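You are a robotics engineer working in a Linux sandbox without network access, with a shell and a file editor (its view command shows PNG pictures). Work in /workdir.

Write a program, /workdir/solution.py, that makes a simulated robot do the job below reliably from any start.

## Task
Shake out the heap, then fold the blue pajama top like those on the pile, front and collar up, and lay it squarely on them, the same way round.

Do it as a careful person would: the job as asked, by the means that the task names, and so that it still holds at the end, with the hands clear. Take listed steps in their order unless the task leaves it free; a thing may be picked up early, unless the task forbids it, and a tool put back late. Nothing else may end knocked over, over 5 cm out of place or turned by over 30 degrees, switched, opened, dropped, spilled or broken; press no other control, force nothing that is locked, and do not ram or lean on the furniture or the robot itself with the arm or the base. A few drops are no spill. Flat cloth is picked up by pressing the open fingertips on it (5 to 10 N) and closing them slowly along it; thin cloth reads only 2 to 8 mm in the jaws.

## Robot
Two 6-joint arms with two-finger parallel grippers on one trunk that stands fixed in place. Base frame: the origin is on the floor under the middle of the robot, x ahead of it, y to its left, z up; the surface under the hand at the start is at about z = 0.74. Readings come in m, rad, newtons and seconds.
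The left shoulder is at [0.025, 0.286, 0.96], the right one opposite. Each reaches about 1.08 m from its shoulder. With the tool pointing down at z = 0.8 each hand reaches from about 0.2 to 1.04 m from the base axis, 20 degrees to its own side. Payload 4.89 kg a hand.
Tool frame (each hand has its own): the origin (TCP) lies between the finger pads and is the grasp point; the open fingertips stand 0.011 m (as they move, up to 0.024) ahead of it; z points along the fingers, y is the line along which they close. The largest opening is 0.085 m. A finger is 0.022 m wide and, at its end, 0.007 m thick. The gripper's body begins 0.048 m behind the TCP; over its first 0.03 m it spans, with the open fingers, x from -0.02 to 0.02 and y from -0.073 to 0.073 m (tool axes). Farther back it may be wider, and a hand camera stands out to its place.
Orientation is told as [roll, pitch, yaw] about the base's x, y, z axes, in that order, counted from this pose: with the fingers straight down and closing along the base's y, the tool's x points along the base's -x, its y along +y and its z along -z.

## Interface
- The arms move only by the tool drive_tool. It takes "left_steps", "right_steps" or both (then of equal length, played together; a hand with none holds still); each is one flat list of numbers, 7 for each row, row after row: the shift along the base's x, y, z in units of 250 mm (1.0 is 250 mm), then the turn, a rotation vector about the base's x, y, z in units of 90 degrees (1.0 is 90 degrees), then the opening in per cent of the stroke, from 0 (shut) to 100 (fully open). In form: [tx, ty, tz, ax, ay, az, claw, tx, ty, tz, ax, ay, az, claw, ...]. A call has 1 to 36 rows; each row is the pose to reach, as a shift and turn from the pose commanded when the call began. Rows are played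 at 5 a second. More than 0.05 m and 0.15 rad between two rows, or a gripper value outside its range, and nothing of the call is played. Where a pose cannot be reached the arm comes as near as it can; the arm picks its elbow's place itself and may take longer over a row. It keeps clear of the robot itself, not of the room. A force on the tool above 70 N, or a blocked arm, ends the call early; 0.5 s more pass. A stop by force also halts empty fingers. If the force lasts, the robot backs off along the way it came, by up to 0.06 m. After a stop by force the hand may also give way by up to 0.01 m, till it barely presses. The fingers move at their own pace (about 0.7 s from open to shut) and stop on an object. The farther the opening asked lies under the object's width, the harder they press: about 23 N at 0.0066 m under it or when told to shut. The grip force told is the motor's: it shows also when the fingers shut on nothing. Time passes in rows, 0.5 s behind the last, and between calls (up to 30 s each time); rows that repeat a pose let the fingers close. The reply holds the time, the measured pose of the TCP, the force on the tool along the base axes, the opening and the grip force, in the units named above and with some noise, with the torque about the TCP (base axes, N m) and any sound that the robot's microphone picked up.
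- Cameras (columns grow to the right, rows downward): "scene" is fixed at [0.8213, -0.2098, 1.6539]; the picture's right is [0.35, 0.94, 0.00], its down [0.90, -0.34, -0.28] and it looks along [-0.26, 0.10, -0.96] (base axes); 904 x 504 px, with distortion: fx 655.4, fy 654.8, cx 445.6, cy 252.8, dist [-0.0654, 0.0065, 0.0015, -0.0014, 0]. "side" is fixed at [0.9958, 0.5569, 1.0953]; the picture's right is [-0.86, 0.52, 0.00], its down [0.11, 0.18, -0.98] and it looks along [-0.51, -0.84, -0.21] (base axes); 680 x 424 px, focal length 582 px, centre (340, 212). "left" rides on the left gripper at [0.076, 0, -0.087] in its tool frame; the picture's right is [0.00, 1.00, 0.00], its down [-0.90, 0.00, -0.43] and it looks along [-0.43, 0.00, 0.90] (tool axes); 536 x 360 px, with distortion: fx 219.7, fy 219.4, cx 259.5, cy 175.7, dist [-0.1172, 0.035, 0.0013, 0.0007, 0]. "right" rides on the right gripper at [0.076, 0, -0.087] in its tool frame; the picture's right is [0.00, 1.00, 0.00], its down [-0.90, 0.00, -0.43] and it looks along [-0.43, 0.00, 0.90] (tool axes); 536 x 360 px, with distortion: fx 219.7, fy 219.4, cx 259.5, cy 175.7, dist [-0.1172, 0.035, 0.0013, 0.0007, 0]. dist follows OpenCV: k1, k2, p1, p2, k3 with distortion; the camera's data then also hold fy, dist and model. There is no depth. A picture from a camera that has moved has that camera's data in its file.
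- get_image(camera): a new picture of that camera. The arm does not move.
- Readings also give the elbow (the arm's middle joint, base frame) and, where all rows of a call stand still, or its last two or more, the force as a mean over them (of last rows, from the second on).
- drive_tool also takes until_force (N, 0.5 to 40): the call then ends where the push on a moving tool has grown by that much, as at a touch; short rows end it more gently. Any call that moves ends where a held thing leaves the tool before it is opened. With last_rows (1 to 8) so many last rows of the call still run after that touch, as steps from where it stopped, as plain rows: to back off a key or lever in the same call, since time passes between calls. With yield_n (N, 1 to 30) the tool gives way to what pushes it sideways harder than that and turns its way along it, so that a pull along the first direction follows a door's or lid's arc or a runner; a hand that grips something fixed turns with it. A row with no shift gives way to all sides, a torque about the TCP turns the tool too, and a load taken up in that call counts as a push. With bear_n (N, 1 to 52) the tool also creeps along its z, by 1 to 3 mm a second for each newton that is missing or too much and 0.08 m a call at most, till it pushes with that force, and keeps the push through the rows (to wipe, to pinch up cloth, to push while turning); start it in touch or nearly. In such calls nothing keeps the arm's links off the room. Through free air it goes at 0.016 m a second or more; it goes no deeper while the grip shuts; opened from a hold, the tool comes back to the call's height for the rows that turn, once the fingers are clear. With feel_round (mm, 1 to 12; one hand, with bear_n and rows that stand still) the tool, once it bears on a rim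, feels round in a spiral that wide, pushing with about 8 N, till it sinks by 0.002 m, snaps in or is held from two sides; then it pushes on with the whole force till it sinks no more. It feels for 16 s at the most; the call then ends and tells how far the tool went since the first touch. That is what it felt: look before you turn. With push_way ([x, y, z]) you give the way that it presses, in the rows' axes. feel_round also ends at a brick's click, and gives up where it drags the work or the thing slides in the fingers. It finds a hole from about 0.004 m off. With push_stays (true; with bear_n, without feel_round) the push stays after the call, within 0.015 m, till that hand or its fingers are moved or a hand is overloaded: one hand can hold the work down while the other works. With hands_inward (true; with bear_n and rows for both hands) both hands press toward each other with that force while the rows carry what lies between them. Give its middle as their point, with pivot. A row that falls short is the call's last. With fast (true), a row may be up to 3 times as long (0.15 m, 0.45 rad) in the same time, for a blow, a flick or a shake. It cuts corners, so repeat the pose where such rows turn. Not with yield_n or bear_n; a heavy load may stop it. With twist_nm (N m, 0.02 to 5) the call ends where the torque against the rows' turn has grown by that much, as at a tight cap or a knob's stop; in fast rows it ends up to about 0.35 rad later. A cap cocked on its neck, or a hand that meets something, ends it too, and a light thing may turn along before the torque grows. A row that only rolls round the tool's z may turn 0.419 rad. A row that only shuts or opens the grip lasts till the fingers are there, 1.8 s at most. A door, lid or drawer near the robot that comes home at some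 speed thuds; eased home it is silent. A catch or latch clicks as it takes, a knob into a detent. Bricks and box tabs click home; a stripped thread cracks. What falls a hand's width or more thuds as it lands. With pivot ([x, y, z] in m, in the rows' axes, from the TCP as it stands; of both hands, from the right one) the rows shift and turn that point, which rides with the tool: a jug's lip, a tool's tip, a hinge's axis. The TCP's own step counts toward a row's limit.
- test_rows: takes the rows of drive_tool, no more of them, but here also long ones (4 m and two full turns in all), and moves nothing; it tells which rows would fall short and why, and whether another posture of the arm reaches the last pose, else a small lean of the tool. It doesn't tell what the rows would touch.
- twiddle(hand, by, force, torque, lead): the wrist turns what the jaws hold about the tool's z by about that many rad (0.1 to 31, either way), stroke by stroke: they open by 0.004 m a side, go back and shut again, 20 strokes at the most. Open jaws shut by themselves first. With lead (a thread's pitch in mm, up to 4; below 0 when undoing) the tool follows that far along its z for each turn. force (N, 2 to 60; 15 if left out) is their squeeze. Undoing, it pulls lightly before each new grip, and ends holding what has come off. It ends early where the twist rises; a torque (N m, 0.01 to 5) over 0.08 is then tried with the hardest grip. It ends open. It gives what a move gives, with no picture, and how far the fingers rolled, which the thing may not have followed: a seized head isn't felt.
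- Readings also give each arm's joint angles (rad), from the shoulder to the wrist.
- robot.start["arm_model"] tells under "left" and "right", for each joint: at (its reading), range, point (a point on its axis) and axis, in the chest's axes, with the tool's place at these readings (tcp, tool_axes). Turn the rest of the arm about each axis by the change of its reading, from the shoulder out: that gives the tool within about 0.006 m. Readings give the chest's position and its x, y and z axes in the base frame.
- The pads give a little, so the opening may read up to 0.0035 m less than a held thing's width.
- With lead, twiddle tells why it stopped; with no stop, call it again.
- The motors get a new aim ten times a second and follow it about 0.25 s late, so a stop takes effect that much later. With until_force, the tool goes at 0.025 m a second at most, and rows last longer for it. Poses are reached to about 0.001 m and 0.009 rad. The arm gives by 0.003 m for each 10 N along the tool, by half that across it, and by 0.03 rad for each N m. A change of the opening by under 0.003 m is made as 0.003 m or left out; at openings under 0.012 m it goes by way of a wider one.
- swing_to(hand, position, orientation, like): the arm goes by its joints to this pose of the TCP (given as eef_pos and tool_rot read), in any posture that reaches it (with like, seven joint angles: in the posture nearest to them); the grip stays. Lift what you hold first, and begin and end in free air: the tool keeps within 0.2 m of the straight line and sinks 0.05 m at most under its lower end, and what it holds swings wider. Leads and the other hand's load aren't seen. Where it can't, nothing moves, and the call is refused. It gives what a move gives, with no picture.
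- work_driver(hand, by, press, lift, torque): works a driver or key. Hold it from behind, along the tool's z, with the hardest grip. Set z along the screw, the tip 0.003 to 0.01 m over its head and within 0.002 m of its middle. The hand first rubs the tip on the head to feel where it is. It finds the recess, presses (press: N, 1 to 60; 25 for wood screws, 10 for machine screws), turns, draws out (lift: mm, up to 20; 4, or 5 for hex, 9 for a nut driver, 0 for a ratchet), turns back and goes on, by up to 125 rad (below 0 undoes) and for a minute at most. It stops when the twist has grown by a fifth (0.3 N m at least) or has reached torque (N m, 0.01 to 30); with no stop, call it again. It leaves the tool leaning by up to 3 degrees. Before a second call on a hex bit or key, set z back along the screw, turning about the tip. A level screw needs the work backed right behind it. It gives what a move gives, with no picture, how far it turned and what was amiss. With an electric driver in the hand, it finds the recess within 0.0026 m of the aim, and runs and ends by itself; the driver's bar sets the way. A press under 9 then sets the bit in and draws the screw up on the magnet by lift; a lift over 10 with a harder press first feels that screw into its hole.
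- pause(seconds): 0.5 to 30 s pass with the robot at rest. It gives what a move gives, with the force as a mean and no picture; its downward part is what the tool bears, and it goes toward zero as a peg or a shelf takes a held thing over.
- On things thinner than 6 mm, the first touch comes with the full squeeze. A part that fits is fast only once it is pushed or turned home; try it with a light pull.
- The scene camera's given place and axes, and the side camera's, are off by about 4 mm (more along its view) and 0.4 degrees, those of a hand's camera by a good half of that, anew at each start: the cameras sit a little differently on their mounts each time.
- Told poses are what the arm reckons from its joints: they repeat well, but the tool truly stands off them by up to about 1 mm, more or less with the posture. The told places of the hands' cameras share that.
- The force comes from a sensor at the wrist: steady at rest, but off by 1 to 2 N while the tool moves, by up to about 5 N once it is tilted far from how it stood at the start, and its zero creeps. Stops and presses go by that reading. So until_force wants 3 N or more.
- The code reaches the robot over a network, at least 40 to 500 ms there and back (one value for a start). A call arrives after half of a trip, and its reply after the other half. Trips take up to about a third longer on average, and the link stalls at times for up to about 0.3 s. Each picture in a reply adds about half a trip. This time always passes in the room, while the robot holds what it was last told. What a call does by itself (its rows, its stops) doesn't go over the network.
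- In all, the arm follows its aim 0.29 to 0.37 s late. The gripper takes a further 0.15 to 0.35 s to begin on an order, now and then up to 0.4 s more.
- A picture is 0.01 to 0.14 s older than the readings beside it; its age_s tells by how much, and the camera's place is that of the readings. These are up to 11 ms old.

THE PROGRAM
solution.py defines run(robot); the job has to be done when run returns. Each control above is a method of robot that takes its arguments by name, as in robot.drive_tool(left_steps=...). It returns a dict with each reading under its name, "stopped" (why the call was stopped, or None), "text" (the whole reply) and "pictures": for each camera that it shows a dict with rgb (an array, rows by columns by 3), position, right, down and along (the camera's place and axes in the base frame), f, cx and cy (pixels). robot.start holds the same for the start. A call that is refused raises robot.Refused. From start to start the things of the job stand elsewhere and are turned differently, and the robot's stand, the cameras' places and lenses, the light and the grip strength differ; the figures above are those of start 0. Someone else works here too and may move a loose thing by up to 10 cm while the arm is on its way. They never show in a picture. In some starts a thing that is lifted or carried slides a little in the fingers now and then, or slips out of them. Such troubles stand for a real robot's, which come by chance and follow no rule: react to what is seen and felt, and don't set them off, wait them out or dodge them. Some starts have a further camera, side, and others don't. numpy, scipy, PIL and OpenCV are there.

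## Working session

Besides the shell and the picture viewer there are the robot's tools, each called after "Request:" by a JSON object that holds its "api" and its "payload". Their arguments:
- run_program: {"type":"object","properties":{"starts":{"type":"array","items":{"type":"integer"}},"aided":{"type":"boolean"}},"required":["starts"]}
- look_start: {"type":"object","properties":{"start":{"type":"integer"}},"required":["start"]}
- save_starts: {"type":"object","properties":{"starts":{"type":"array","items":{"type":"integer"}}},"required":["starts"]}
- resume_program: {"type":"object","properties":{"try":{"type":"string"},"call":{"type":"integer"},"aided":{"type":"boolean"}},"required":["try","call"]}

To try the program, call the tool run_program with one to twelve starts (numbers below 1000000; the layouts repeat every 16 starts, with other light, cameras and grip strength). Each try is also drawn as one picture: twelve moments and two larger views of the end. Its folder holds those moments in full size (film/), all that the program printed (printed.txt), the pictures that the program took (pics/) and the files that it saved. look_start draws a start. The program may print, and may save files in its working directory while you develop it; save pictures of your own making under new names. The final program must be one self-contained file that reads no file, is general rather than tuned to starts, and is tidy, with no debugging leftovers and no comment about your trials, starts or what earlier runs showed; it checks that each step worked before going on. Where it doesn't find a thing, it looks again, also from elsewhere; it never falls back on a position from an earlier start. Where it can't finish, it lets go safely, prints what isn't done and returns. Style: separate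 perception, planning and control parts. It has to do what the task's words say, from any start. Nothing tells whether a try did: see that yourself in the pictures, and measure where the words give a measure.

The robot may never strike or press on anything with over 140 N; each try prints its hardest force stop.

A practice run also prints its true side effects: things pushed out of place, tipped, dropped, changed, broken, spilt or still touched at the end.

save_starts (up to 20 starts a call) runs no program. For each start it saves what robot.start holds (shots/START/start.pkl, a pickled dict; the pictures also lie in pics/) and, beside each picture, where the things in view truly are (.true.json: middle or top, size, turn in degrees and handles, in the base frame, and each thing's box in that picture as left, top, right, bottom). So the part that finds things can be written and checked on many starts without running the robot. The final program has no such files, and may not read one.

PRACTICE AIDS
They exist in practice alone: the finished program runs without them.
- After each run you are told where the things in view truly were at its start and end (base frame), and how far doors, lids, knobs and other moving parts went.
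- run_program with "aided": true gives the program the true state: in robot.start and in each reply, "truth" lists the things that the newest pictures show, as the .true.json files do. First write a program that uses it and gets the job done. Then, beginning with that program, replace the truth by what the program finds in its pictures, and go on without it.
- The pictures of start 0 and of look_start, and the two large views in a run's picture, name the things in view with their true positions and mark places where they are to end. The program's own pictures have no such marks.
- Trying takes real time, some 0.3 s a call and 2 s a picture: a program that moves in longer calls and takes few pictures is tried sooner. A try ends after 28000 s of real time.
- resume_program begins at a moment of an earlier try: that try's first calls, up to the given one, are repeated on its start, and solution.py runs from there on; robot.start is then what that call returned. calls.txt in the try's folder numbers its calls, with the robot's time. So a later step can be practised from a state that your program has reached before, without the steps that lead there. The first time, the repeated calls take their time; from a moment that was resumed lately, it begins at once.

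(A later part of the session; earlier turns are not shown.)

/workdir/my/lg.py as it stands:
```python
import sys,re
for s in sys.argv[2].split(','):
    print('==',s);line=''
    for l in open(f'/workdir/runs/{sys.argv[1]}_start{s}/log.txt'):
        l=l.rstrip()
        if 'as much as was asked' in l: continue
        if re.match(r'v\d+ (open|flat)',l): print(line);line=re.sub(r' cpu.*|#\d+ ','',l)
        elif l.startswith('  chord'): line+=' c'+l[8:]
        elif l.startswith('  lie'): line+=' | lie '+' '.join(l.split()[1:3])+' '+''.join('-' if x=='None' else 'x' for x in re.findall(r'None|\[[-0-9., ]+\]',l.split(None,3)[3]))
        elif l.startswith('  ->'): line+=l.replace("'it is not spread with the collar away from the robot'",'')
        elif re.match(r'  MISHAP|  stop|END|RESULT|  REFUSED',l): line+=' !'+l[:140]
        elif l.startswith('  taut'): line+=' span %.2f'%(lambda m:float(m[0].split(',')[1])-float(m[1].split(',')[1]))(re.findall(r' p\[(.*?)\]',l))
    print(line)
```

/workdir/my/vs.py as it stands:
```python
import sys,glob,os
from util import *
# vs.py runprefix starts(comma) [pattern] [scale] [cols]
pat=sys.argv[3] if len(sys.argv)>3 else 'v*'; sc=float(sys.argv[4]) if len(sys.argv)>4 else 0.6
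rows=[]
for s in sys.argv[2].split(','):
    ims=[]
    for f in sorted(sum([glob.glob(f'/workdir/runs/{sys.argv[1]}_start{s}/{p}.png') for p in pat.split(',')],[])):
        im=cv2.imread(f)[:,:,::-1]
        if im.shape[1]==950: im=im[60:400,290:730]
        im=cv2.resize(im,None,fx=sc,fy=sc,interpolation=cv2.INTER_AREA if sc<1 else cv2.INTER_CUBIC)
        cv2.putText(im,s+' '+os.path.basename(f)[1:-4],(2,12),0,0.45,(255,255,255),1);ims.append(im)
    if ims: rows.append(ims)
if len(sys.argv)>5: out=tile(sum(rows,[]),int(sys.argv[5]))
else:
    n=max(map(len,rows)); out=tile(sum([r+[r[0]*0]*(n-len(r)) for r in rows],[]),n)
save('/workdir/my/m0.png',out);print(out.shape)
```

```bash
cd /workdir; ls runs | tail -30; for s in 2 5 7 9; do echo "=== $s"; cat runs/008_start$s/log.txt 2>/dev/null | cut -c1-260 | tail -42; done
```

```text
004_start6
004_start7
004_start8
004_start9
005_start0
005_start1
005_start10
005_start11
005_start2
005_start3
005_start4
005_start5
005_start6
005_start7
005_start8
005_start9
006_start11
007_start11
008_start0
008_start1
008_start13
008_start14
008_start2
008_start3
008_start4
008_start5
008_start6
008_start7
008_start8
008_start9
=== 2
  pinch ('left', [0.549, 0.151, -0.631, 0.0]) ('right', [0.886, 0.181, 0.987, 0.6])
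  pinched #48 t=174 l p[0.5487, 0.1512, 0.7673] F[0.7, 0.1, 9.6] gap 0.0049| r p[0.8783, 0.1694, 0.7692] F[-0.7, -0.3, 4.9] gap 0.0041|
  stop stopped in row 2 (right hand): the force on the tool changed by as much as was asked; the commanded pose now lies on the row's line, as far along as the tool got ('left', [0.762, 0.225, 1.21], [0.7617, 0.1848, 1.2097]) ('right', [0.762, -0.225, 1.21], [
  taut #50 t=180 l p[0.7617, 0.1848, 1.2097] F[0.2, -2.0, -0.6] gap 0.0043| r p[0.7622, -0.1844, 1.2103] F[-0.4, 1.7, 0.1] gap 0.0032|
  lie 0.877 True [[0.53, 0.19], [0.52, -0.16], [1.0, -0.07], None]
v11 open #54 t=190 cpu 6 area 0.13 ([[0.706, 0.169, 0.742], [0.525, 0.183, 0.745], [0.534, -0.155, 0.745], [0.999, -0.086, 0.741]], [0.741, -0.208, 0.743], 0.73, 0.775)
  -> hang ['it is not spread with the collar away from the robot']
  pinch ('right', [0.545, 0.181, -0.392, 0.0])
  pinched #55 t=201 l p[0.5518, 0.4498, 1.1004] F[-0.2, -0.3, -0.5] gap 0.0853| r p[0.545, 0.1804, 0.7653] F[-0.6, -0.9, 4.8] gap 0.0035|
v12 trail #57 t=209 cpu 7 area 0.078 ([[0.751, -0.099, 0.766], [0.693, -0.327, 0.839], [0.738, -0.075, 0.762], [0.825, 0.091, 0.746]], [0.649, -0.021, 0.747], 0.37, 0.861)
  chord 0.444
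  pinch ('left', [0.821, 0.07, -1.73, 0.0])
  pinched #58 t=214 l p[0.8213, 0.0706, 0.7657] F[-0.3, 0.1, 4.1] gap 0.0032| r p[0.7126, -0.3299, 0.861] F[-0.2, -0.1, 0.3] gap 0.0035|
v13 trail #60 t=222 cpu 7 area 0.075 ([[0.767, 0.016, 0.764], [0.768, -0.094, 0.752], [0.69, -0.088, 0.751], [0.697, 0.344, 0.902]], [0.696, 0.177, 0.742], 0.32, 0.908)
  chord 0.459
  pinch ('right', [0.702, -0.083, 1.24, 0.0])
  pinched #61 t=228 l p[0.7127, 0.3284, 0.9215] F[-0.2, 0.1, -0.3] gap 0.0027| r p[0.7026, -0.0848, 0.7676] F[0.9, 0.9, 7.3] gap 0.0041|
  taut #63 t=234 l p[0.7626, 0.2642, 1.2002] F[0.2, -2.7, -0.5] gap 0.0027| r p[0.7624, -0.266, 1.2008] F[0.2, 2.4, 0.1] gap 0.0041|
  lie 0.928 False [[0.92, 0.16], [0.56, 0.27], [0.55, -0.27], [0.91, -0.19]]
v14 open #67 t=244 cpu 8 area 0.139 ([[0.925, 0.16, 0.753], [0.913, -0.189, 0.748], [0.55, -0.262, 0.749], [0.554, 0.27, 0.751]], [0.64, 0.002, 0.742], 0.78, 0.765)
  -> ('hem', True) ['it is not spread with the collar away from the robot']
  pinch ('left', [0.911, 0.139, -0.041, 0.0]) ('right', [0.899, -0.168, -0.041, 0.0])
  pinched #68 t=254 l p[0.9122, 0.1372, 0.7659] F[-0.7, -2.8, 3.8] gap 0.0057| r p[0.8984, -0.1673, 0.7666] F[0.2, 1.8, 5.9] gap 0.0049|
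  stop stopped in row 1 (left hand): the force on the tool changed by as much as was asked; the commanded pose now lies on the row's line, as far along as the tool got ('left', [0.762, 0.165, 1.25], [0.7623, 0.1537, 1.2504]) ('right', [0.762, -0.165, 1.25], [0
  taut #70 t=259 l p[0.7623, 0.1537, 1.2504] F[0.5, -3.4, 0.0] gap 0.0051| r p[0.7618, -0.1556, 1.2498] F[-0.1, 2.6, 0.4] gap 0.0049|
  flat [0.524, 0.003] -0.008 collar [0.436, 0.0, 0.002, 0.17] motif [0.265, 0.009] 36.44 half 0.166 0.172
v15 flat #74 t=268 cpu 8 area 0.157 ([[0.571, 0.165, 0.758], [0.566, -0.141, 0.748], [0.853, -0.266, 0.742], [0.89, 0.205, 0.758]], [0.957, -0.002, 0.742], 0.88, 0.768)
  pinch ('left', [0.918, 0.088, -0.008, 0.1]) ('right', [0.552, 0.091, -0.008, 0.0])
  pinched #75 t=282 l p[0.9152, 0.0884, 0.7667] F[0.0, 0.1, 4.0] gap 0.0043| r p[0.553, 0.0914, 0.7685] F[-0.8, 0.5, 10.8] gap 0.0065|
  drift right 0.002
v16 side #79 t=291 cpu 8 area 0.111 ([[0.572, 0.08, 0.742], [0.579, -0.128, 0.747], [0.857, -0.252, 0.743], [0.879, -0.006, 0.741]], [0.959, 0.009, 0.744], 0.63, 0.779)
  edge [89, 89, 91, 85, 85, 85, 85, 85, 85, 85, 86, 86, 86, 86, 86, 86, 86, 86, 86, 86, 86, 86, 86, 86, 87, 85, 85, 87, 87, 87, 89, 89, 91, 91, 93, 93, 95, 96, 96] collar [0.44, 0.012, -0.056, 0.002]
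  pinch ('left', [0.568, -0.086, -0.008, 0.0]) ('right', [0.922, -0.089, -0.008, 0.15])
  pinched #80 t=301 l p[0.5686, -0.0858, 0.7674] F[1.3, 1.2, 11.1] gap 0.0024| r p[0.9188, -0.0875, 0.7675] F[-0.5, 0.1, 4.7] gap 0.0035|
  drift left 0.002
v17 side #84 t=312 cpu 9 area 0.071 ([[0.588, 0.083, 0.742], [0.601, -0.111, 0.766], [0.913, 0.011, 0.751], [0.885, -0.014, 0.741]], [0.97, 0.003, 0.743], 0.41, 0.788)
  edge [0, 63, -84, -104, -114, -124, -124, -118, -106, -96, -90, -85, -85, -85, -83, -79, -77, -73, -71, -67, -65, -61, -59, -59, -56, -56, -54, -54, -52, -52, -54, -54, -54, -60, -70, -76, -82, -83, -85, -87] collar [0.45, 0.0, 0.07, 0.003]
  strip [0.552, -0.003] 0.063 collar [0.421, -0.024, 0.141, 0.24] motif 23.84 
   R [-105, -116, -121, -117, -108, -98, -91, -88, -86, -87, -86, -84, -83, -80, -78, -75, -73, -70, -69, -67, -66, -67, -67, -66, -66, -65, -66, -68, -69, -72, -80, -89, -98, -102, -105, -108, -108, -111] 
   L [96, 97, 95, 90, 92, 91, 90, 92, 91, 90, 90, 89, 91, 90, 89, 89, 86, 85, 85, 84, 83, 83, 80, 80, 79, 78, 78, 75, 74, 74, 71, 70, 70, 69, 67, 66, 65, 63]
  MISHAP the chest is creased, it is too narrow
END ['the top is not shaken out, folded and laid on the pile', 'it did not come to lie flat in many attempts'] 317.7
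=== 5
  flat [0.536, 0.002] -0.032 collar [0.476, 0.0, 0.008, 0.134] motif [0.301, 0.02] 32.08 half 0.165 0.166
v10 flat #47 t=168 cpu 5 area 0.163 ([[0.536, 0.171, 0.742], [0.536, -0.176, 0.745], [0.873, -0.208, 0.742], [0.898, 0.157, 0.741]], [1.009, -0.013, 0.742], 0.91, 0.769)
  pinch ('left', [0.968, 0.078, -0.032, 0.3]) ('right', [0.566, 0.091, -0.032, 0.0])
  pinched #48 t=178 l p[0.9606, 0.0782, 0.7681] F[0.0, 0.2, 4.0] gap 0.0035| r p[0.5664, 0.0908, 0.7666] F[0.2, -0.4, 4.6] gap 0.0035|
  drift right 0.002
v11 side #52 t=188 cpu 6 area 0.117 ([[0.537, 0.06, 0.742], [0.546, -0.16, 0.748], [0.872, -0.207, 0.743], [0.902, -0.02, 0.741]], [1.013, -0.007, 0.745], 0.66, 0.771)
  edge [88, 86, 85, 85, 85, 88, 90, 90, 91, 93, 93, 92, 92, 92, 93, 93, 93, 92, 94, 94, 95, 95, 95, 96, 96, 96, 95, 95, 95, 94, 94, 92, 93, 93, 93, 92, 92, 90, 88, 87, 87, 85, 86, 86] collar [0.481, 0.004, -0.051, 0.002]
  pinch ('left', [0.57, -0.089, -0.032, 0.0]) ('right', [0.968, -0.102, -0.032, 0.3])
  pinched #53 t=198 l p[0.5717, -0.0895, 0.7662] F[0.9, -0.8, 5.9] gap 0.0040| r p[0.961, -0.102, 0.768] F[-0.2, -1.4, 5.3] gap 0.0045|
v12 side #57 t=207 cpu 6 area 0.083 ([[0.543, 0.052, 0.742], [0.549, -0.056, 0.741], [0.937, -0.045, 0.741], [0.901, -0.02, 0.741]], [1.013, -0.012, 0.742], 0.48, 0.775)
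  edge [-69, -93, -92, -92, -92, -91, -93, -93, -92, -92, -92, -91, -91, -91, -90, -90, -90, -89, -89, -89, -87, -86, -86, -86, -83, -83, -83, -82, -82, -82, -81, -81, -81, -82, -82, -82, -83, -83, -83, -84, -84, -84, -83] collar [0.48, 0.004, -0.005, 0.003]
  strip [0.545, -0.003] -0.003 collar [0.47, -0.004, 0.024, 0.289] motif 30.04 
   R [-88, -88, -88, -88, -88, -90, -90, -90, -90, -90, -90, -90, -90, -90, -90, -90, -90, -90, -90, -88, -88, -88, -88, -86, -86, -86, -86, -86, -86, -85, -85, -85, -87, -87, -87, -89, -89, -89, -91, -91, -91, -91, -93] 
   L [85, 83, 85, 85, 85, 85, 87, 87, 87, 87, 89, 89, 89, 89, 89, 89, 89, 91, 91, 91, 91, 91, 91, 91, 91, 91, 91, 91, 89, 90, 90, 90, 88, 88, 88, 86, 84, 84, 82, 82, 78, 78, 76]
v13 pile #59 t=210 cpu 6 area 0.035 ([[0.543, 0.052, 0.742], [0.549, -0.056, 0.741], [0.937, -0.045, 0.741], [0.901, -0.02, 0.741]], [1.013, -0.012, 0.742], 0.48, 0.775) ('pink', [0.844, -0.563, 0.771], -95.0) ('gree', [0.841, -0.575, 0.75], -97.0)
  box [0.838, -0.563] -0.055 0.228 0.203
push 1.0 0.318 0.055 goal [0.72, -0.245] 0.0
v14 pile #64 t=224 cpu 6 area 0.066 ([[0.543, 0.052, 0.742], [0.549, -0.056, 0.741], [0.937, -0.045, 0.741], [0.901, -0.02, 0.741]], [1.013, -0.012, 0.742], 0.48, 0.775) ('pink', [0.842, -0.25, 0.771], -86.0) ('gree', [0.843, -0.251, 0.75], -89.0)
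  box [0.836, -0.25] 0.071 0.227 0.203
push 2 0.115 0.0 goal [0.72, -0.245] 0.0
v15 pile #69 t=234 cpu 6 area 0.05 ([[0.543, 0.052, 0.742], [0.549, -0.056, 0.741], [0.937, -0.045, 0.741], [0.901, -0.02, 0.741]], [1.013, -0.012, 0.742], 0.48, 0.775) ('pink', [0.722, -0.259, 0.771], -86.0) ('gree', [0.73, -0.261, 0.75], -88.0)
  box [0.716, -0.259] 0.071 0.227 0.203
v16 strip #72 t=236 cpu 6 area 0.082 ([[0.543, 0.052, 0.742], [0.549, -0.056, 0.741], [0.937, -0.045, 0.741], [0.901, -0.02, 0.741]], [1.013, -0.012, 0.742], 0.48, 0.775)
  strip [0.545, -0.003] -0.006 collar [0.47, -0.004, 0.026, 0.259] motif 30.28 
   R [-91, -91, -89, -89, -89, -91, -91, -90, -90, -90, -90, -90, -90, -90, -90, -90, -90, -90, -90, -88, -88, -88, -88, -85, -85, -85, -85, -85, -85, -85, -85, -85, -87, -87, -87, -89, -89, -89, -91, -90, -90, -90, -92] 
   L [84, 82, 84, 84, 84, 84, 86, 87, 87, 87, 89, 89, 89, 89, 89, 89, 89, 91, 91, 91, 91, 91, 91, 92, 92, 92, 92, 92, 90, 90, 90, 90, 88, 88, 88, 86, 84, 84, 82, 83, 79, 79, 77]
  pinch ('left', [0.777, 0.066, -1.577, 0.15]) ('right', [0.776, -0.069, 1.564, 0.15])
  pinched #73 t=246 l p[0.7774, 0.0699, 0.7677] F[0.9, -0.2, 4.4] gap 0.0077| r p[0.7759, -0.0728, 0.7697] F[-0.4, 0.6, 9.1] gap 0.0083|
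v17 laid #78 t=262 cpu 7 area 0.049 ([[0.841, -0.187, 0.789], [0.792, -0.318, 0.817], [0.792, -0.277, 0.807], [0.758, -0.239, 0.787]], [0.842, -0.258, 0.781], 0.28, 0.823) ('pink', [0.722, -0.259, 0.771], -86.0) ('gree', [0.73, -0.261, 0.75], -88.0)
  packet beyond [0.009, -0.009, -0.006, -0.003] sticks [0.008, 0.005, 0.006, 0.019] collar [0.128, -0.004, 0.087, 0.503] motif 33.24 fill 0.986
RESULT ['something sticks out', 'the collar is not in the middle']
push 0 0.12 0.0 goal [0.838, -0.563] -0.055
  drift right 0.002
v18 pile #85 t=274 cpu 7 area 0.049 ([[0.943, -0.163, 0.788], [0.902, -0.297, 0.817], [0.899, -0.256, 0.807], [0.863, -0.22, 0.786]], [0.949, -0.234, 0.781], 0.28, 0.823) ('pink', [0.828, -0.242, 0.771], -83.0) ('gree', [0.836, -0.241, 0.75], -84.0)
  box [0.832, -0.243] 0.039 0.242 0.227
push -1.0 0.32 -0.095 goal [0.838, -0.563] -0.055
v19 pile #90 t=287 cpu 7 area 0.049 ([[0.944, -0.502, 0.788], [0.871, -0.622, 0.816], [0.878, -0.582, 0.806], [0.852, -0.538, 0.786]], [0.932, -0.572, 0.781], 0.28, 0.823) ('pink', [0.813, -0.549, 0.771], -97.0) ('gree', [0.818, -0.557, 0.75], -98.0)
  box [0.817, -0.551] -0.223 0.243 0.226
push 0 0.024 0.0 goal [0.838, -0.563] -0.055
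v20 pile #95 t=296 cpu 7 area 0.049 ([[0.967, -0.513, 0.788], [0.891, -0.63, 0.815], [0.899, -0.59, 0.805], [0.874, -0.546, 0.786]], [0.953, -0.582, 0.78], 0.28, 0.822) ('pink', [0.834, -0.555, 0.771], -99.0) ('gree', [0.838, -0.565, 0.75], -99.0)
  box [0.838, -0.558] -0.255 0.243 0.226
END ['something sticks out', 'the collar is not in the middle'] 298.7
=== 7
  pinch ('left', [0.976, 0.083, -0.008, 0.35]) ('right', [0.564, 0.087, -0.008, 0.0])
  pinched #38 t=117 l p[0.9683, 0.0834, 0.7681] F[-0.7, 1.1, 4.4] gap 0.0036| r p[0.5644, 0.0871, 0.7661] F[1.4, 0.5, 6.5] gap 0.0045|
  drift left 0.002
v09 side #42 t=124 cpu 5 area 0.121 ([[0.539, 0.024, 0.743], [0.549, -0.152, 0.75], [0.912, -0.161, 0.741], [0.904, -0.049, 0.741]], [1.018, 0.003, 0.742], 0.68, 0.769)
  edge [92, 90, 90, 90, 90, 90, 90, 90, 90, 91, 91, 91, 91, 91, 91, 91, 91, 91, 91, 91, 91, 92, 92, 92, 92, 92, 92, 90, 90, 90, 90, 90, 90, 91, 91, 93, 93, 93, 93, 95, 95, 95, 95, 95] collar [0.484, 0.016, -0.026, 0.002]
  pinch ('left', [0.568, -0.096, -0.008, 0.0]) ('right', [0.97, -0.099, -0.008, 0.3])
  pinched #43 t=133 l p[0.5681, -0.0973, 0.7662] F[0.1, 1.3, 7.0] gap 0.0036| r p[0.963, -0.0995, 0.7676] F[-0.6, 0.4, 3.7] gap 0.0036|
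v10 side #47 t=140 cpu 5 area 0.087 ([[0.546, 0.015, 0.742], [0.557, -0.084, 0.742], [0.935, -0.029, 0.745], [0.894, -0.059, 0.741]], [1.015, -0.002, 0.742], 0.5, 0.772)
  edge [-91, -107, -107, -107, -105, -103, -103, -101, -99, -98, -96, -96, -96, -94, -94, -92, -92, -92, -90, -90, -88, -87, -87, -85, -85, -85, -85, -85, -85, -85, -85, -85, -85, -86, -86, -86, -88, -88, -88, -88, -88, -88, -88, -88] collar [0.483, 0.008, 0.0
  strip [0.546, -0.011] 0.026 collar [0.474, -0.004, 0.061, 0.206] motif 34.0 
   R [-101, -101, -99, -100, -98, -96, -96, -95, -93, -93, -93, -94, -92, -92, -90, -91, -89, -89, -89, -88, -88, -86, -86, -87, -87, -87, -87, -88, -88, -88, -88, -89, -91, -91, -91, -94, -94, -94, -95, -95, -95, -95, -96] 
   L [92, 92, 92, 92, 91, 91, 91, 91, 90, 92, 92, 92, 91, 91, 93, 93, 92, 92, 94, 93, 93, 93, 93, 92, 92, 92, 92, 91, 91, 91, 91, 90, 90, 90, 90, 89, 89, 89, 89, 88, 90, 90, 90]
  drift right 0.002
v11 pile #49 t=143 cpu 5 area 0.057 ([[0.546, 0.015, 0.742], [0.557, -0.084, 0.742], [0.935, -0.029, 0.745], [0.894, -0.059, 0.741]], [1.015, -0.002, 0.742], 0.5, 0.772) ('pink', [0.848, -0.479, 0.771], -93.0) ('gree', [0.845, -0.491, 0.75], -96.0)
  box [0.843, -0.48] -0.037 0.23 0.206
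push 1.0 0.223 0.037 goal [0.713, -0.257] 0.0
  drift right 0.003
v12 pile #54 t=155 cpu 5 area 0.066 ([[0.546, 0.015, 0.742], [0.557, -0.084, 0.742], [0.935, -0.029, 0.745], [0.894, -0.059, 0.741]], [1.015, -0.002, 0.742], 0.5, 0.772) ('pink', [0.842, -0.263, 0.771], -86.0) ('gree', [0.843, -0.267, 0.75], -89.0)
  box [0.837, -0.263] 0.071 0.229 0.207
push 2 0.123 0.0 goal [0.713, -0.257] 0.0
  drift right 0.002
v13 pile #59 t=164 cpu 5 area 0.05 ([[0.546, 0.015, 0.742], [0.557, -0.084, 0.742], [0.935, -0.029, 0.745], [0.894, -0.059, 0.741]], [1.015, -0.002, 0.742], 0.5, 0.772) ('pink', [0.715, -0.274, 0.771], -86.0) ('gree', [0.724, -0.277, 0.75], -88.0)
  box [0.709, -0.275] 0.091 0.231 0.207
v14 strip #62 t=166 cpu 5 area 0.087 ([[0.546, 0.015, 0.742], [0.557, -0.084, 0.742], [0.935, -0.029, 0.745], [0.894, -0.059, 0.741]], [1.015, -0.002, 0.742], 0.5, 0.772)
  strip [0.546, -0.01] 0.022 collar [0.474, -0.004, 0.051, 0.179] motif 33.84 
   R [-101, -102, -100, -100, -98, -97, -97, -95, -93, -93, -94, -92, -92, -92, -90, -91, -91, -89, -89, -88, -88, -88, -86, -86, -87, -87, -87, -87, -88, -88, -88, -90, -91, -91, -91, -93, -93, -94, -94, -94, -94, -95, -95] 
   L [92, 92, 91, 89, 91, 91, 90, 90, 90, 90, 90, 91, 91, 91, 91, 92, 92, 92, 92, 93, 93, 93, 93, 93, 92, 92, 92, 92, 89, 89, 89, 89, 89, 90, 90, 90, 90, 89, 89, 89, 89, 89, 88]
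  pinch ('left', [0.776, 0.066, -1.548, 0.15]) ('right', [0.779, -0.071, 1.593, 0.15])
  pinched #63 t=171 l p[0.7765, 0.0686, 0.7689] F[0.4, 0.6, 7.0] gap 0.0075| r p[0.7807, -0.0743, 0.7687] F[1.9, -0.8, 8.9] gap 0.0072|
  drift left 0.002
  drift right 0.002
v15 laid #68 t=188 cpu 6 area 0.05 ([[0.832, -0.192, 0.795], [0.834, -0.354, 0.791], [0.776, -0.278, 0.789], [0.758, -0.272, 0.786]], [0.836, -0.264, 0.78], 0.29, 0.819) ('pink', [0.715, -0.274, 0.771], -86.0) ('gree', [0.724, -0.277, 0.75], -88.0)
  packet beyond [0.009, -0.01, -0.005, -0.001] sticks [0.004, 0.002, 0.009, 0.022] collar [0.13, 0.004, 0.03, 0.555] motif 31.36 fill 0.988
RESULT ['something sticks out', 'the collar is not in the middle']
push 0 0.128 0.0 goal [0.843, -0.48] -0.037
v16 pile #75 t=198 cpu 6 area 0.05 ([[0.942, -0.165, 0.795], [0.955, -0.326, 0.79], [0.892, -0.255, 0.788], [0.873, -0.25, 0.786]], [0.951, -0.237, 0.778], 0.29, 0.819) ('pink', [0.829, -0.255, 0.771], -82.0) ('gree', [0.837, -0.253, 0.75], -84.0)
  box [0.835, -0.258] 0.118 0.244 0.241
push -1.0 0.222 -0.155 goal [0.843, -0.48] -0.037
v17 pile #80 t=208 cpu 6 area 0.05 ([[0.964, -0.41, 0.795], [0.938, -0.569, 0.789], [0.893, -0.484, 0.788], [0.876, -0.476, 0.786]], [0.955, -0.482, 0.778], 0.28, 0.819) ('pink', [0.832, -0.469, 0.771], -96.0) ('gree', [0.837, -0.476, 0.75], -97.0)
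  box [0.837, -0.474] -0.131 0.244 0.238
  drift right 0.002
END ['something sticks out', 'the collar is not in the middle'] 210.7
=== 9
  pinched #56 t=191 l p[0.5532, -0.2057, 0.767] F[-1.4, -0.1, 5.6] gap 0.0028| r p[0.803, -0.2475, 0.7672] F[-1.5, 0.3, 8.7] gap 0.0047|
  stop stopped in row 2 (left hand): the force on the tool changed by as much as was asked; the commanded pose now lies on the row's line, as far along as the tool got ('left', [0.76, 0.165, 1.25], [0.7601, 0.1444, 1.2505]) ('right', [0.76, -0.165, 1.25], [0.7
  taut #58 t=197 l p[0.7601, 0.1444, 1.2505] F[-0.7, -2.4, -0.5] gap 0.0028| r p[0.7604, -0.1434, 1.2496] F[-0.4, 2.4, -1.1] gap 0.0031|
  flat [0.55, 0.013] 0.013 collar [0.46, 0.0, -0.07, 0.127] motif [0.284, 0.007] 34.6 half 0.164 0.16
v13 flat #62 t=207 cpu 7 area 0.154 ([[0.551, 0.131, 0.756], [0.542, -0.141, 0.742], [0.921, -0.106, 0.741], [0.864, 0.188, 0.741]], [1.008, 0.016, 0.742], 0.87, 0.767)
  pinch ('left', [0.958, 0.109, 0.013, 0.25]) ('right', [0.582, 0.104, 0.013, 0.0])
  pinched #63 t=217 l p[0.9518, 0.1083, 0.769] F[0.6, 1.0, 6.6] gap 0.0040| r p[0.5819, 0.1037, 0.7676] F[-0.1, 0.0, 7.8] gap 0.0040|
v14 side #67 t=225 cpu 7 area 0.115 ([[0.547, 0.046, 0.742], [0.545, -0.13, 0.742], [0.922, -0.099, 0.741], [0.928, 0.023, 0.741]], [1.012, 0.026, 0.742], 0.66, 0.772)
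  edge [88, 86, 86, 88, 88, 88, 89, 89, 91, 91, 91, 91, 91, 91, 90, 90, 90, 90, 90, 90, 90, 89, 89, 89, 89, 89, 87, 87, 87, 86, 86, 86, 86, 86, 86, 86, 86, 85, 85, 87, 87, 89] collar [0.462, 0.012, -0.126, 0.002]
  pinch ('left', [0.568, -0.077, 0.013, 0.0]) ('right', [0.976, -0.071, 0.013, 0.35])
  pinched #68 t=236 l p[0.5685, -0.0777, 0.7668] F[-1.3, -2.0, 7.6] gap 0.0040| r p[0.9673, -0.0723, 0.7691] F[-0.5, -0.2, 3.2] gap 0.0040|
v15 side #72 t=244 cpu 7 area 0.084 ([[0.547, 0.042, 0.742], [0.55, -0.05, 0.743], [0.917, -0.016, 0.741], [0.925, 0.02, 0.741]], [1.011, 0.016, 0.742], 0.49, 0.779)
  edge [-93, -93, -93, -93, -93, -94, -94, -94, -94, -94, -94, -94, -94, -95, -95, -95, -95, -93, -93, -93, -93, -94, -92, -92, -92, -92, -92, -92, -92, -93, -93, -93, -93, -91, -91, -91, -91, -92, -92, -90, -90, -90] collar [0.462, 0.004, -0.04, 0.002]
  strip [0.546, 0.011] 0.01 collar [0.466, 0.008, -0.043, 0.188] motif 29.0 
   R [-91, -91, -91, -91, -91, -91, -91, -91, -91, -92, -92, -92, -92, -92, -92, -92, -92, -92, -90, -91, -91, -91, -89, -89, -89, -89, -89, -89, -90, -90, -90, -90, -90, -88, -88, -88, -88, -88, -89, -89, -87, -87] 
   L [82, 84, 86, 84, 88, 88, 88, 90, 90, 91, 91, 91, 91, 91, 93, 93, 93, 93, 93, 92, 92, 92, 92, 92, 92, 92, 92, 92, 90, 89, 89, 89, 87, 87, 87, 89, 89, 87, 87, 86, 86, 86]
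  drift right 0.002
v16 pile #74 t=248 cpu 7 area 0.025 ([[0.547, 0.042, 0.742], [0.55, -0.05, 0.743], [0.917, -0.016, 0.741], [0.925, 0.02, 0.741]], [1.011, 0.016, 0.742], 0.49, 0.779) ('pink', [0.797, -0.601, 0.771], -109.0) ('gree', [0.792, -0.607, 0.75], -112.0)
  box [0.791, -0.602] -0.322 0.228 0.204
push 1.0 0.361 0.322 goal [0.72, -0.245] 0.0
  drift right 0.002
v17 pile #79 t=263 cpu 8 area 0.066 ([[0.547, 0.042, 0.742], [0.55, -0.05, 0.743], [0.917, -0.016, 0.741], [0.925, 0.02, 0.741]], [1.011, 0.016, 0.742], 0.49, 0.779) ('pink', [0.844, -0.253, 0.771], -86.0) ('gree', [0.845, -0.255, 0.75], -89.0)
  box [0.839, -0.255] 0.075 0.229 0.205
push 2 0.118 0.0 goal [0.72, -0.245] 0.0
v18 pile #84 t=274 cpu 8 area 0.055 ([[0.547, 0.042, 0.742], [0.55, -0.05, 0.743], [0.917, -0.016, 0.741], [0.925, 0.02, 0.741]], [1.011, 0.016, 0.742], 0.49, 0.779) ('pink', [0.722, -0.264, 0.771], -85.0) ('gree', [0.732, -0.265, 0.75], -87.0)
  box [0.716, -0.266] 0.097 0.229 0.205
v19 strip #87 t=278 cpu 8 area 0.084 ([[0.547, 0.042, 0.742], [0.55, -0.05, 0.743], [0.917, -0.016, 0.741], [0.925, 0.02, 0.741]], [1.011, 0.016, 0.742], 0.49, 0.779)
  strip [0.546, 0.011] 0.011 collar [0.467, 0.008, -0.039, 0.171] motif 29.16 
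   R [-90, -90, -91, -91, -91, -91, -91, -91, -91, -91, -91, -92, -92, -92, -92, -92, -92, -92, -90, -90, -91, -91, -89, -91, -89, -89, -89, -89, -89, -92, -92, -90, -90, -88, -88, -88, -88, -88, -87, -87, -87, -87] 
   L [83, 85, 86, 84, 88, 88, 88, 90, 90, 92, 92, 91, 91, 91, 91, 93, 93, 93, 93, 93, 92, 92, 92, 92, 92, 92, 92, 92, 90, 90, 87, 87, 87, 87, 87, 87, 87, 87, 87, 86, 86, 84]
  pinch ('left', [0.771, 0.084, -1.56, 0.15]) ('right', [0.773, -0.056, 1.582, 0.15])
  pinched #88 t=287 l p[0.7718, 0.088, 0.7691] F[-2.5, -0.8, 9.6] gap 0.0071| r p[0.7737, -0.0596, 0.7688] F[-1.8, -0.4, 8.5] gap 0.0068|
v20 laid #93 t=306 cpu 8 area 0.049 ([[0.813, -0.223, 0.797], [0.817, -0.348, 0.784], [0.772, -0.285, 0.787], [0.768, -0.248, 0.788]], [0.843, -0.247, 0.78], 0.28, 0.822) ('pink', [0.722, -0.264, 0.771], -85.0) ('gree', [0.732, -0.265, 0.75], -87.0)
  packet beyond [0.006, -0.007, -0.005, -0.004] sticks [0.003, 0.002, 0.007, 0.011] collar [0.127, 0.012, -0.052, 0.375] motif 36.04 fill 0.973
RESULT []
push 0 0.115 0.0 goal [0.791, -0.602] -0.322
v21 pile #100 t=318 cpu 8 area 0.048 ([[0.912, -0.199, 0.795], [0.924, -0.323, 0.783], [0.874, -0.264, 0.787], [0.867, -0.227, 0.788]], [0.943, -0.221, 0.776], 0.29, 0.822) ('pink', [0.821, -0.247, 0.771], -81.0) ('gree', [0.829, -0.243, 0.75], -83.0)
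  box [0.824, -0.253] 0.219 0.241 0.226
push -1.0 0.354 -0.54 goal [0.791, -0.602] -0.322
v22 pile #105 t=332 cpu 8 area 0.049 ([[0.905, -0.604, 0.795], [0.853, -0.717, 0.783], [0.84, -0.64, 0.787], [0.853, -0.605, 0.788]], [0.921, -0.638, 0.777], 0.29, 0.821) ('pink', [0.805, -0.595, 0.771], -111.0) ('gree', [0.808, -0.598, 0.75], -113.0)
  box [0.804, -0.605] -0.322 0.243 0.227
END [] 334.6
```

```bash
cd /workdir/my; python3 vs.py 008 2,5,7,9 'v*flat*,v*side*,v*strip*,v*laid*' 0.9
```

```text
(1224, 1890, 3)
```

View /workdir/my/m0.png

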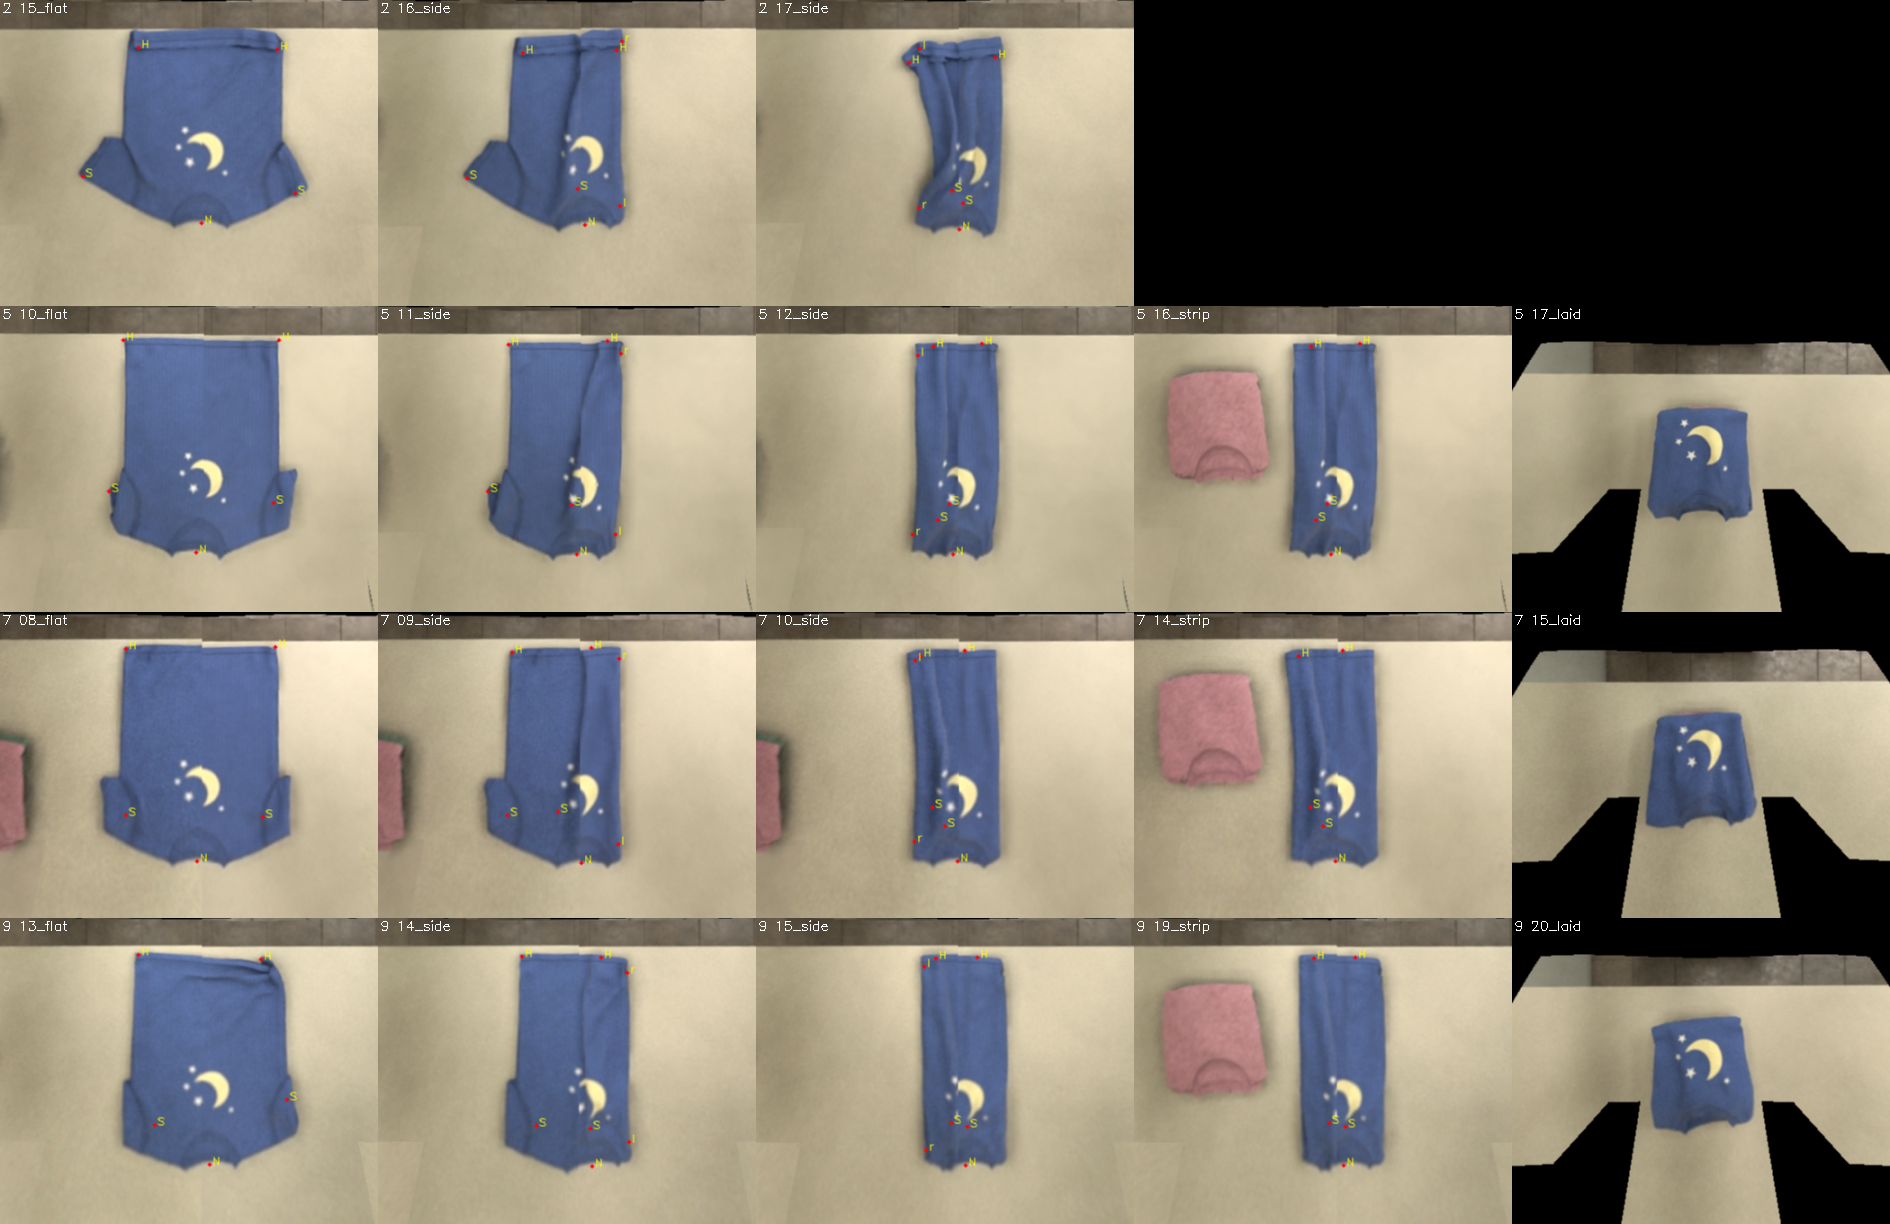

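```bash
cd /workdir/runs/008_start5; ls . film; ls pics | tail -12; cat printed.txt | tail -20
```

```text
.:
calls.txt
film
film.png
log.txt
pics
printed.txt
solution.py
v01_start.png
v02_pile.png
v03_open.png
v04_trail.png
v05_trail.png
v06_trail.png
v07_open.png
v08_open.png
v09_open.png
v10_flat.png
v11_side.png
v12_side.png
v13_pile.png
v14_pile.png
v15_pile.png
v16_strip.png
v17_laid.png
v18_pile.png
v19_pile.png
v20_pile.png

film:
00_0s.png
01_27s.png
02_41s.png
03_66s.png
04_77s.png
05_102s.png
06_127s.png
07_166s.png
08_188s.png
09_224s.png
10_254s.png
11_299s.png
096_right.json
096_right.png
103_right.json
103_right.png
105_right.json
105_right.png
111_right.json
111_right.png
117_right.json
117_right.png
122_right.json
122_right.png
Not done: something sticks out; the collar is not in the middle
```

```bash
cd /workdir/my; python3 vs.py 008 4,6,8,13,14 'v*open*,v*flat*' 0.5 10; python3 lg.py 008 4,5,6,7,8,9,13,14 | cut -c1-220 | head -120
```

```text
(1190, 2100, 3)
== 4

v03 open t=12  -> hang [] c0.411 c0.5 span 0.53 | lie 0.95 False xxx-
v07 open t=75  -> ('side', True) [] span 0.42 | lie 0.924 True x-xx
v08 open t=99  -> ('tips', True) [] span 0.45 | lie 0.858 False xx--
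v09 open t=119  -> hang [] c0.463 c0.503 span 0.53 | lie 0.865 True xxxx
v12 open t=169  -> ('tips', True) [] span 0.53 | lie 0.924 False --xx
v13 open t=192  -> ('side', True) [] span 0.40 | lie 0.871 True xxx-
v14 open t=216  -> hang [] c0.416 c0.51 span 0.53 | lie 0.912 True xx--
v17 open t=270  -> ('side', False) [] span 0.42 !  MISHAP the top slipped out of a hand !END ['the top is not shaken out, folded and laid on the pile', 'it did not come to lie flat in many attempts'] 305.0
== 5

v03 open t=16  -> hang [] c0.392 c0.328 c0.487 span 0.53 | lie 0.956 False -xxx
v07 open t=89  -> ('side', True) [] span 0.36 | lie 0.904 True xxx-
v08 open t=111  -> ('sleeves', False) [] span 0.49 | lie 0.928 True xxxx
v09 open t=143  -> ('hem', True) [] span 0.30
v10 flat t=168 !RESULT ['something sticks out', 'the collar is not in the middle'] !END ['something sticks out', 'the collar is not in the middle'] 298.7
== 6

v03 open t=13  -> hang [] c0.373 c0.444 c0.478 span 0.53 | lie 0.888 True xxxx
v07 open t=84  -> ('side', True) [] span 0.29 | lie 0.898 True xx-x
v08 open t=104  -> ('hem', True) [] span 0.26 | lie 1.0 True xxxx
v09 open t=122  -> ('sleeves', False) ['it is not open enough', 'it is askew'] span 0.40
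v10 flat t=146 !  MISHAP the shoulder is out of reach
v11 flat t=150 !  MISHAP the shoulder is out of reach
v12 flat t=154 !  MISHAP the shoulder is out of reach
v13 flat t=158 !  MISHAP the shoulder is out of reach
v14 flat t=162 !  MISHAP the shoulder is out of reach
v15 flat t=166 !  MISHAP the shoulder is out of reach
v16 flat t=170 !  MISHAP the shoulder is out of reach
v17 flat t=174 !  MISHAP the shoulder is out of reach
v18 flat t=178 !  MISHAP the shoulder is out of reach
v19 flat t=182 !  MISHAP the shoulder is out of reach
v20 flat t=186 !  MISHAP the shoulder is out of reach
v21 flat t=190 !  MISHAP the shoulder is out of reach
v22 flat t=195 !  MISHAP the shoulder is out of reach
v23 flat t=199 !  MISHAP the shoulder is out of reach
v24 flat t=203 !  MISHAP the shoulder is out of reach
v25 flat t=207 !  MISHAP the shoulder is out of reach
v26 flat t=211 !  MISHAP the shoulder is out of reach
v27 flat t=215 !  MISHAP the shoulder is out of reach
v28 flat t=219 !  MISHAP the shoulder is out of reach
v29 flat t=223 !  MISHAP the shoulder is out of reach
v30 flat t=227 !  MISHAP the shoulder is out of reach
v31 flat t=231 !  MISHAP the shoulder is out of reach
v32 flat t=235 !  MISHAP the shoulder is out of reach
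v33 flat t=239 !  MISHAP the shoulder is out of reach
v34 flat t=243 !  MISHAP the shoulder is out of reach
v35 flat t=247 !  MISHAP the shoulder is out of reach
v36 flat t=251 !  MISHAP the shoulder is out of reach
v37 flat t=255 !  MISHAP the shoulder is out of reach
v38 flat t=259 !  MISHAP the shoulder is out of reach
v39 flat t=263 !  MISHAP the shoulder is out of reach
v40 flat t=267 !  MISHAP the shoulder is out of reach
v41 flat t=271 !  MISHAP the shoulder is out of reach
v42 flat t=275 !  MISHAP the shoulder is out of reach
v43 flat t=279 !  MISHAP the shoulder is out of reach !END ['the top is not shaken out, folded and laid on the pile', 'it did not come to lie flat in many attempts'] 283.0
== 7

v03 open t=13  -> hang [] c0.387 c0.526 span 0.53 | lie 0.947 True -xxx
v06 open t=66  -> ('sleeves', False) [] span 0.52 | lie 0.926 True xxxx
v07 open t=85  -> ('hem', True) [] span 0.31
v08 flat t=108 !RESULT ['something sticks out', 'the collar is not in the middle'] !END ['something sticks out', 'the collar is not in the middle'] 210.7
== 8

v03 open t=16  -> hang [] c0.377 c0.419 c0.445 span 0.48 | lie 0.786 True -xxx
v08 open t=94  -> ('tips', True) [] span 0.48 !  MISHAP the top slipped out of a hand
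v09 open t=120  -> hang [] c0.487 span 0.53 | lie 0.88 True xxxx
v11 open t=161  -> ('tips', True) [] span 0.53 | lie 0.736 True xxxx
v12 open t=187  -> hang [] c0.419 c0.452 span 0.53
v15 open t=238  -> hang [] c0.425 c0.435 c0.433 c0.415 c0.476 span 0.53 !END ['the top is not shaken out, folded and laid on the pile', 'it did not come to lie flat in many attempts'] 349.0
== 9

v03 open t=15  -> hang [] !  MISHAP a pinch came up empty
v04 open t=26  -> hang [] c0.414 c0.481 span 0.52 | lie 0.759 False xxxx
v07 open t=77  -> ('tips', True) [] span 0.53 | lie 0.8 True xxxx
v08 open t=100  -> hang [] c0.413 c0.504 span 0.53 | lie 0.923 False xx--
v11 open t=153  -> ('side', True) [] span 0.41 | lie 0.947 True x-xx
v12 open t=180  -> ('hem', True) [] span 0.29
v13 flat t=207 !RESULT [] !END [] 334.6
== 13

v03 open t=12  -> hang [] c0.382 c0.328 c0.467 span 0.53 | lie 0.928 True xxxx
v07 open t=78  -> ('side', False) [] span 0.41 | lie 0.935 True xx-x
v08 open t=109  -> ('side', False) [] span 0.40 | lie 0.932 True xxx-
v09 open t=137  -> ('side', False) [] span 0.40 | lie 0.926 True xxx-
v10 open t=159  -> ('side', False) [] span 0.40 | lie 0.899 True xx--
v11 open t=184  -> ('side', False) [] span 0.39 | lie 0.908 True xx--
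v12 open t=205  -> ('side', False) [] span 0.41 | lie 0.913 True xxx-
v13 open t=230  -> ('side', False) [] span 0.40
v14 open t=251  -> hang [] c0.49 span 0.53 !END ['the top is not shaken out, folded and laid on the pile', 'it did not come to lie flat in many attempts'] 287.1
== 14

v03 open t=14  -> hang [] c0.399 c0.396 c0.33 c0.448 span 0.53 | lie 0.838 True xxxx
v08 open t=99  -> ('tips', True) [] span 0.49 | lie 0.932 False xx-x
v09 open t=128  -> ('hem', True) [] span 0.28 | lie 1.0 False xxxx
v10 open t=147  -> ('sleeves', False) ['its back is up'] span 0.46 | lie 0.917 False xx-x
v11 open t=172  -> ('side', False) ['its back is up'] span 0.38 | lie 0.932 True xxxx
v12 open t=200  -> ('sleeves', False) [] span 0.46 | lie 0.908 False xxxx
v13 open t=225  -> ('side', False) [] span 0.40 | lie 0.913 False xxxx
v14 open t=254  -> ('sleeves', False) [] span 0.44
v15 open t=283  -> hang [] c0.471 span 0.53 !END ['the top is not shaken out, folded and laid on the pile', 'it did not come to lie flat in many attempts'] 325.9
```

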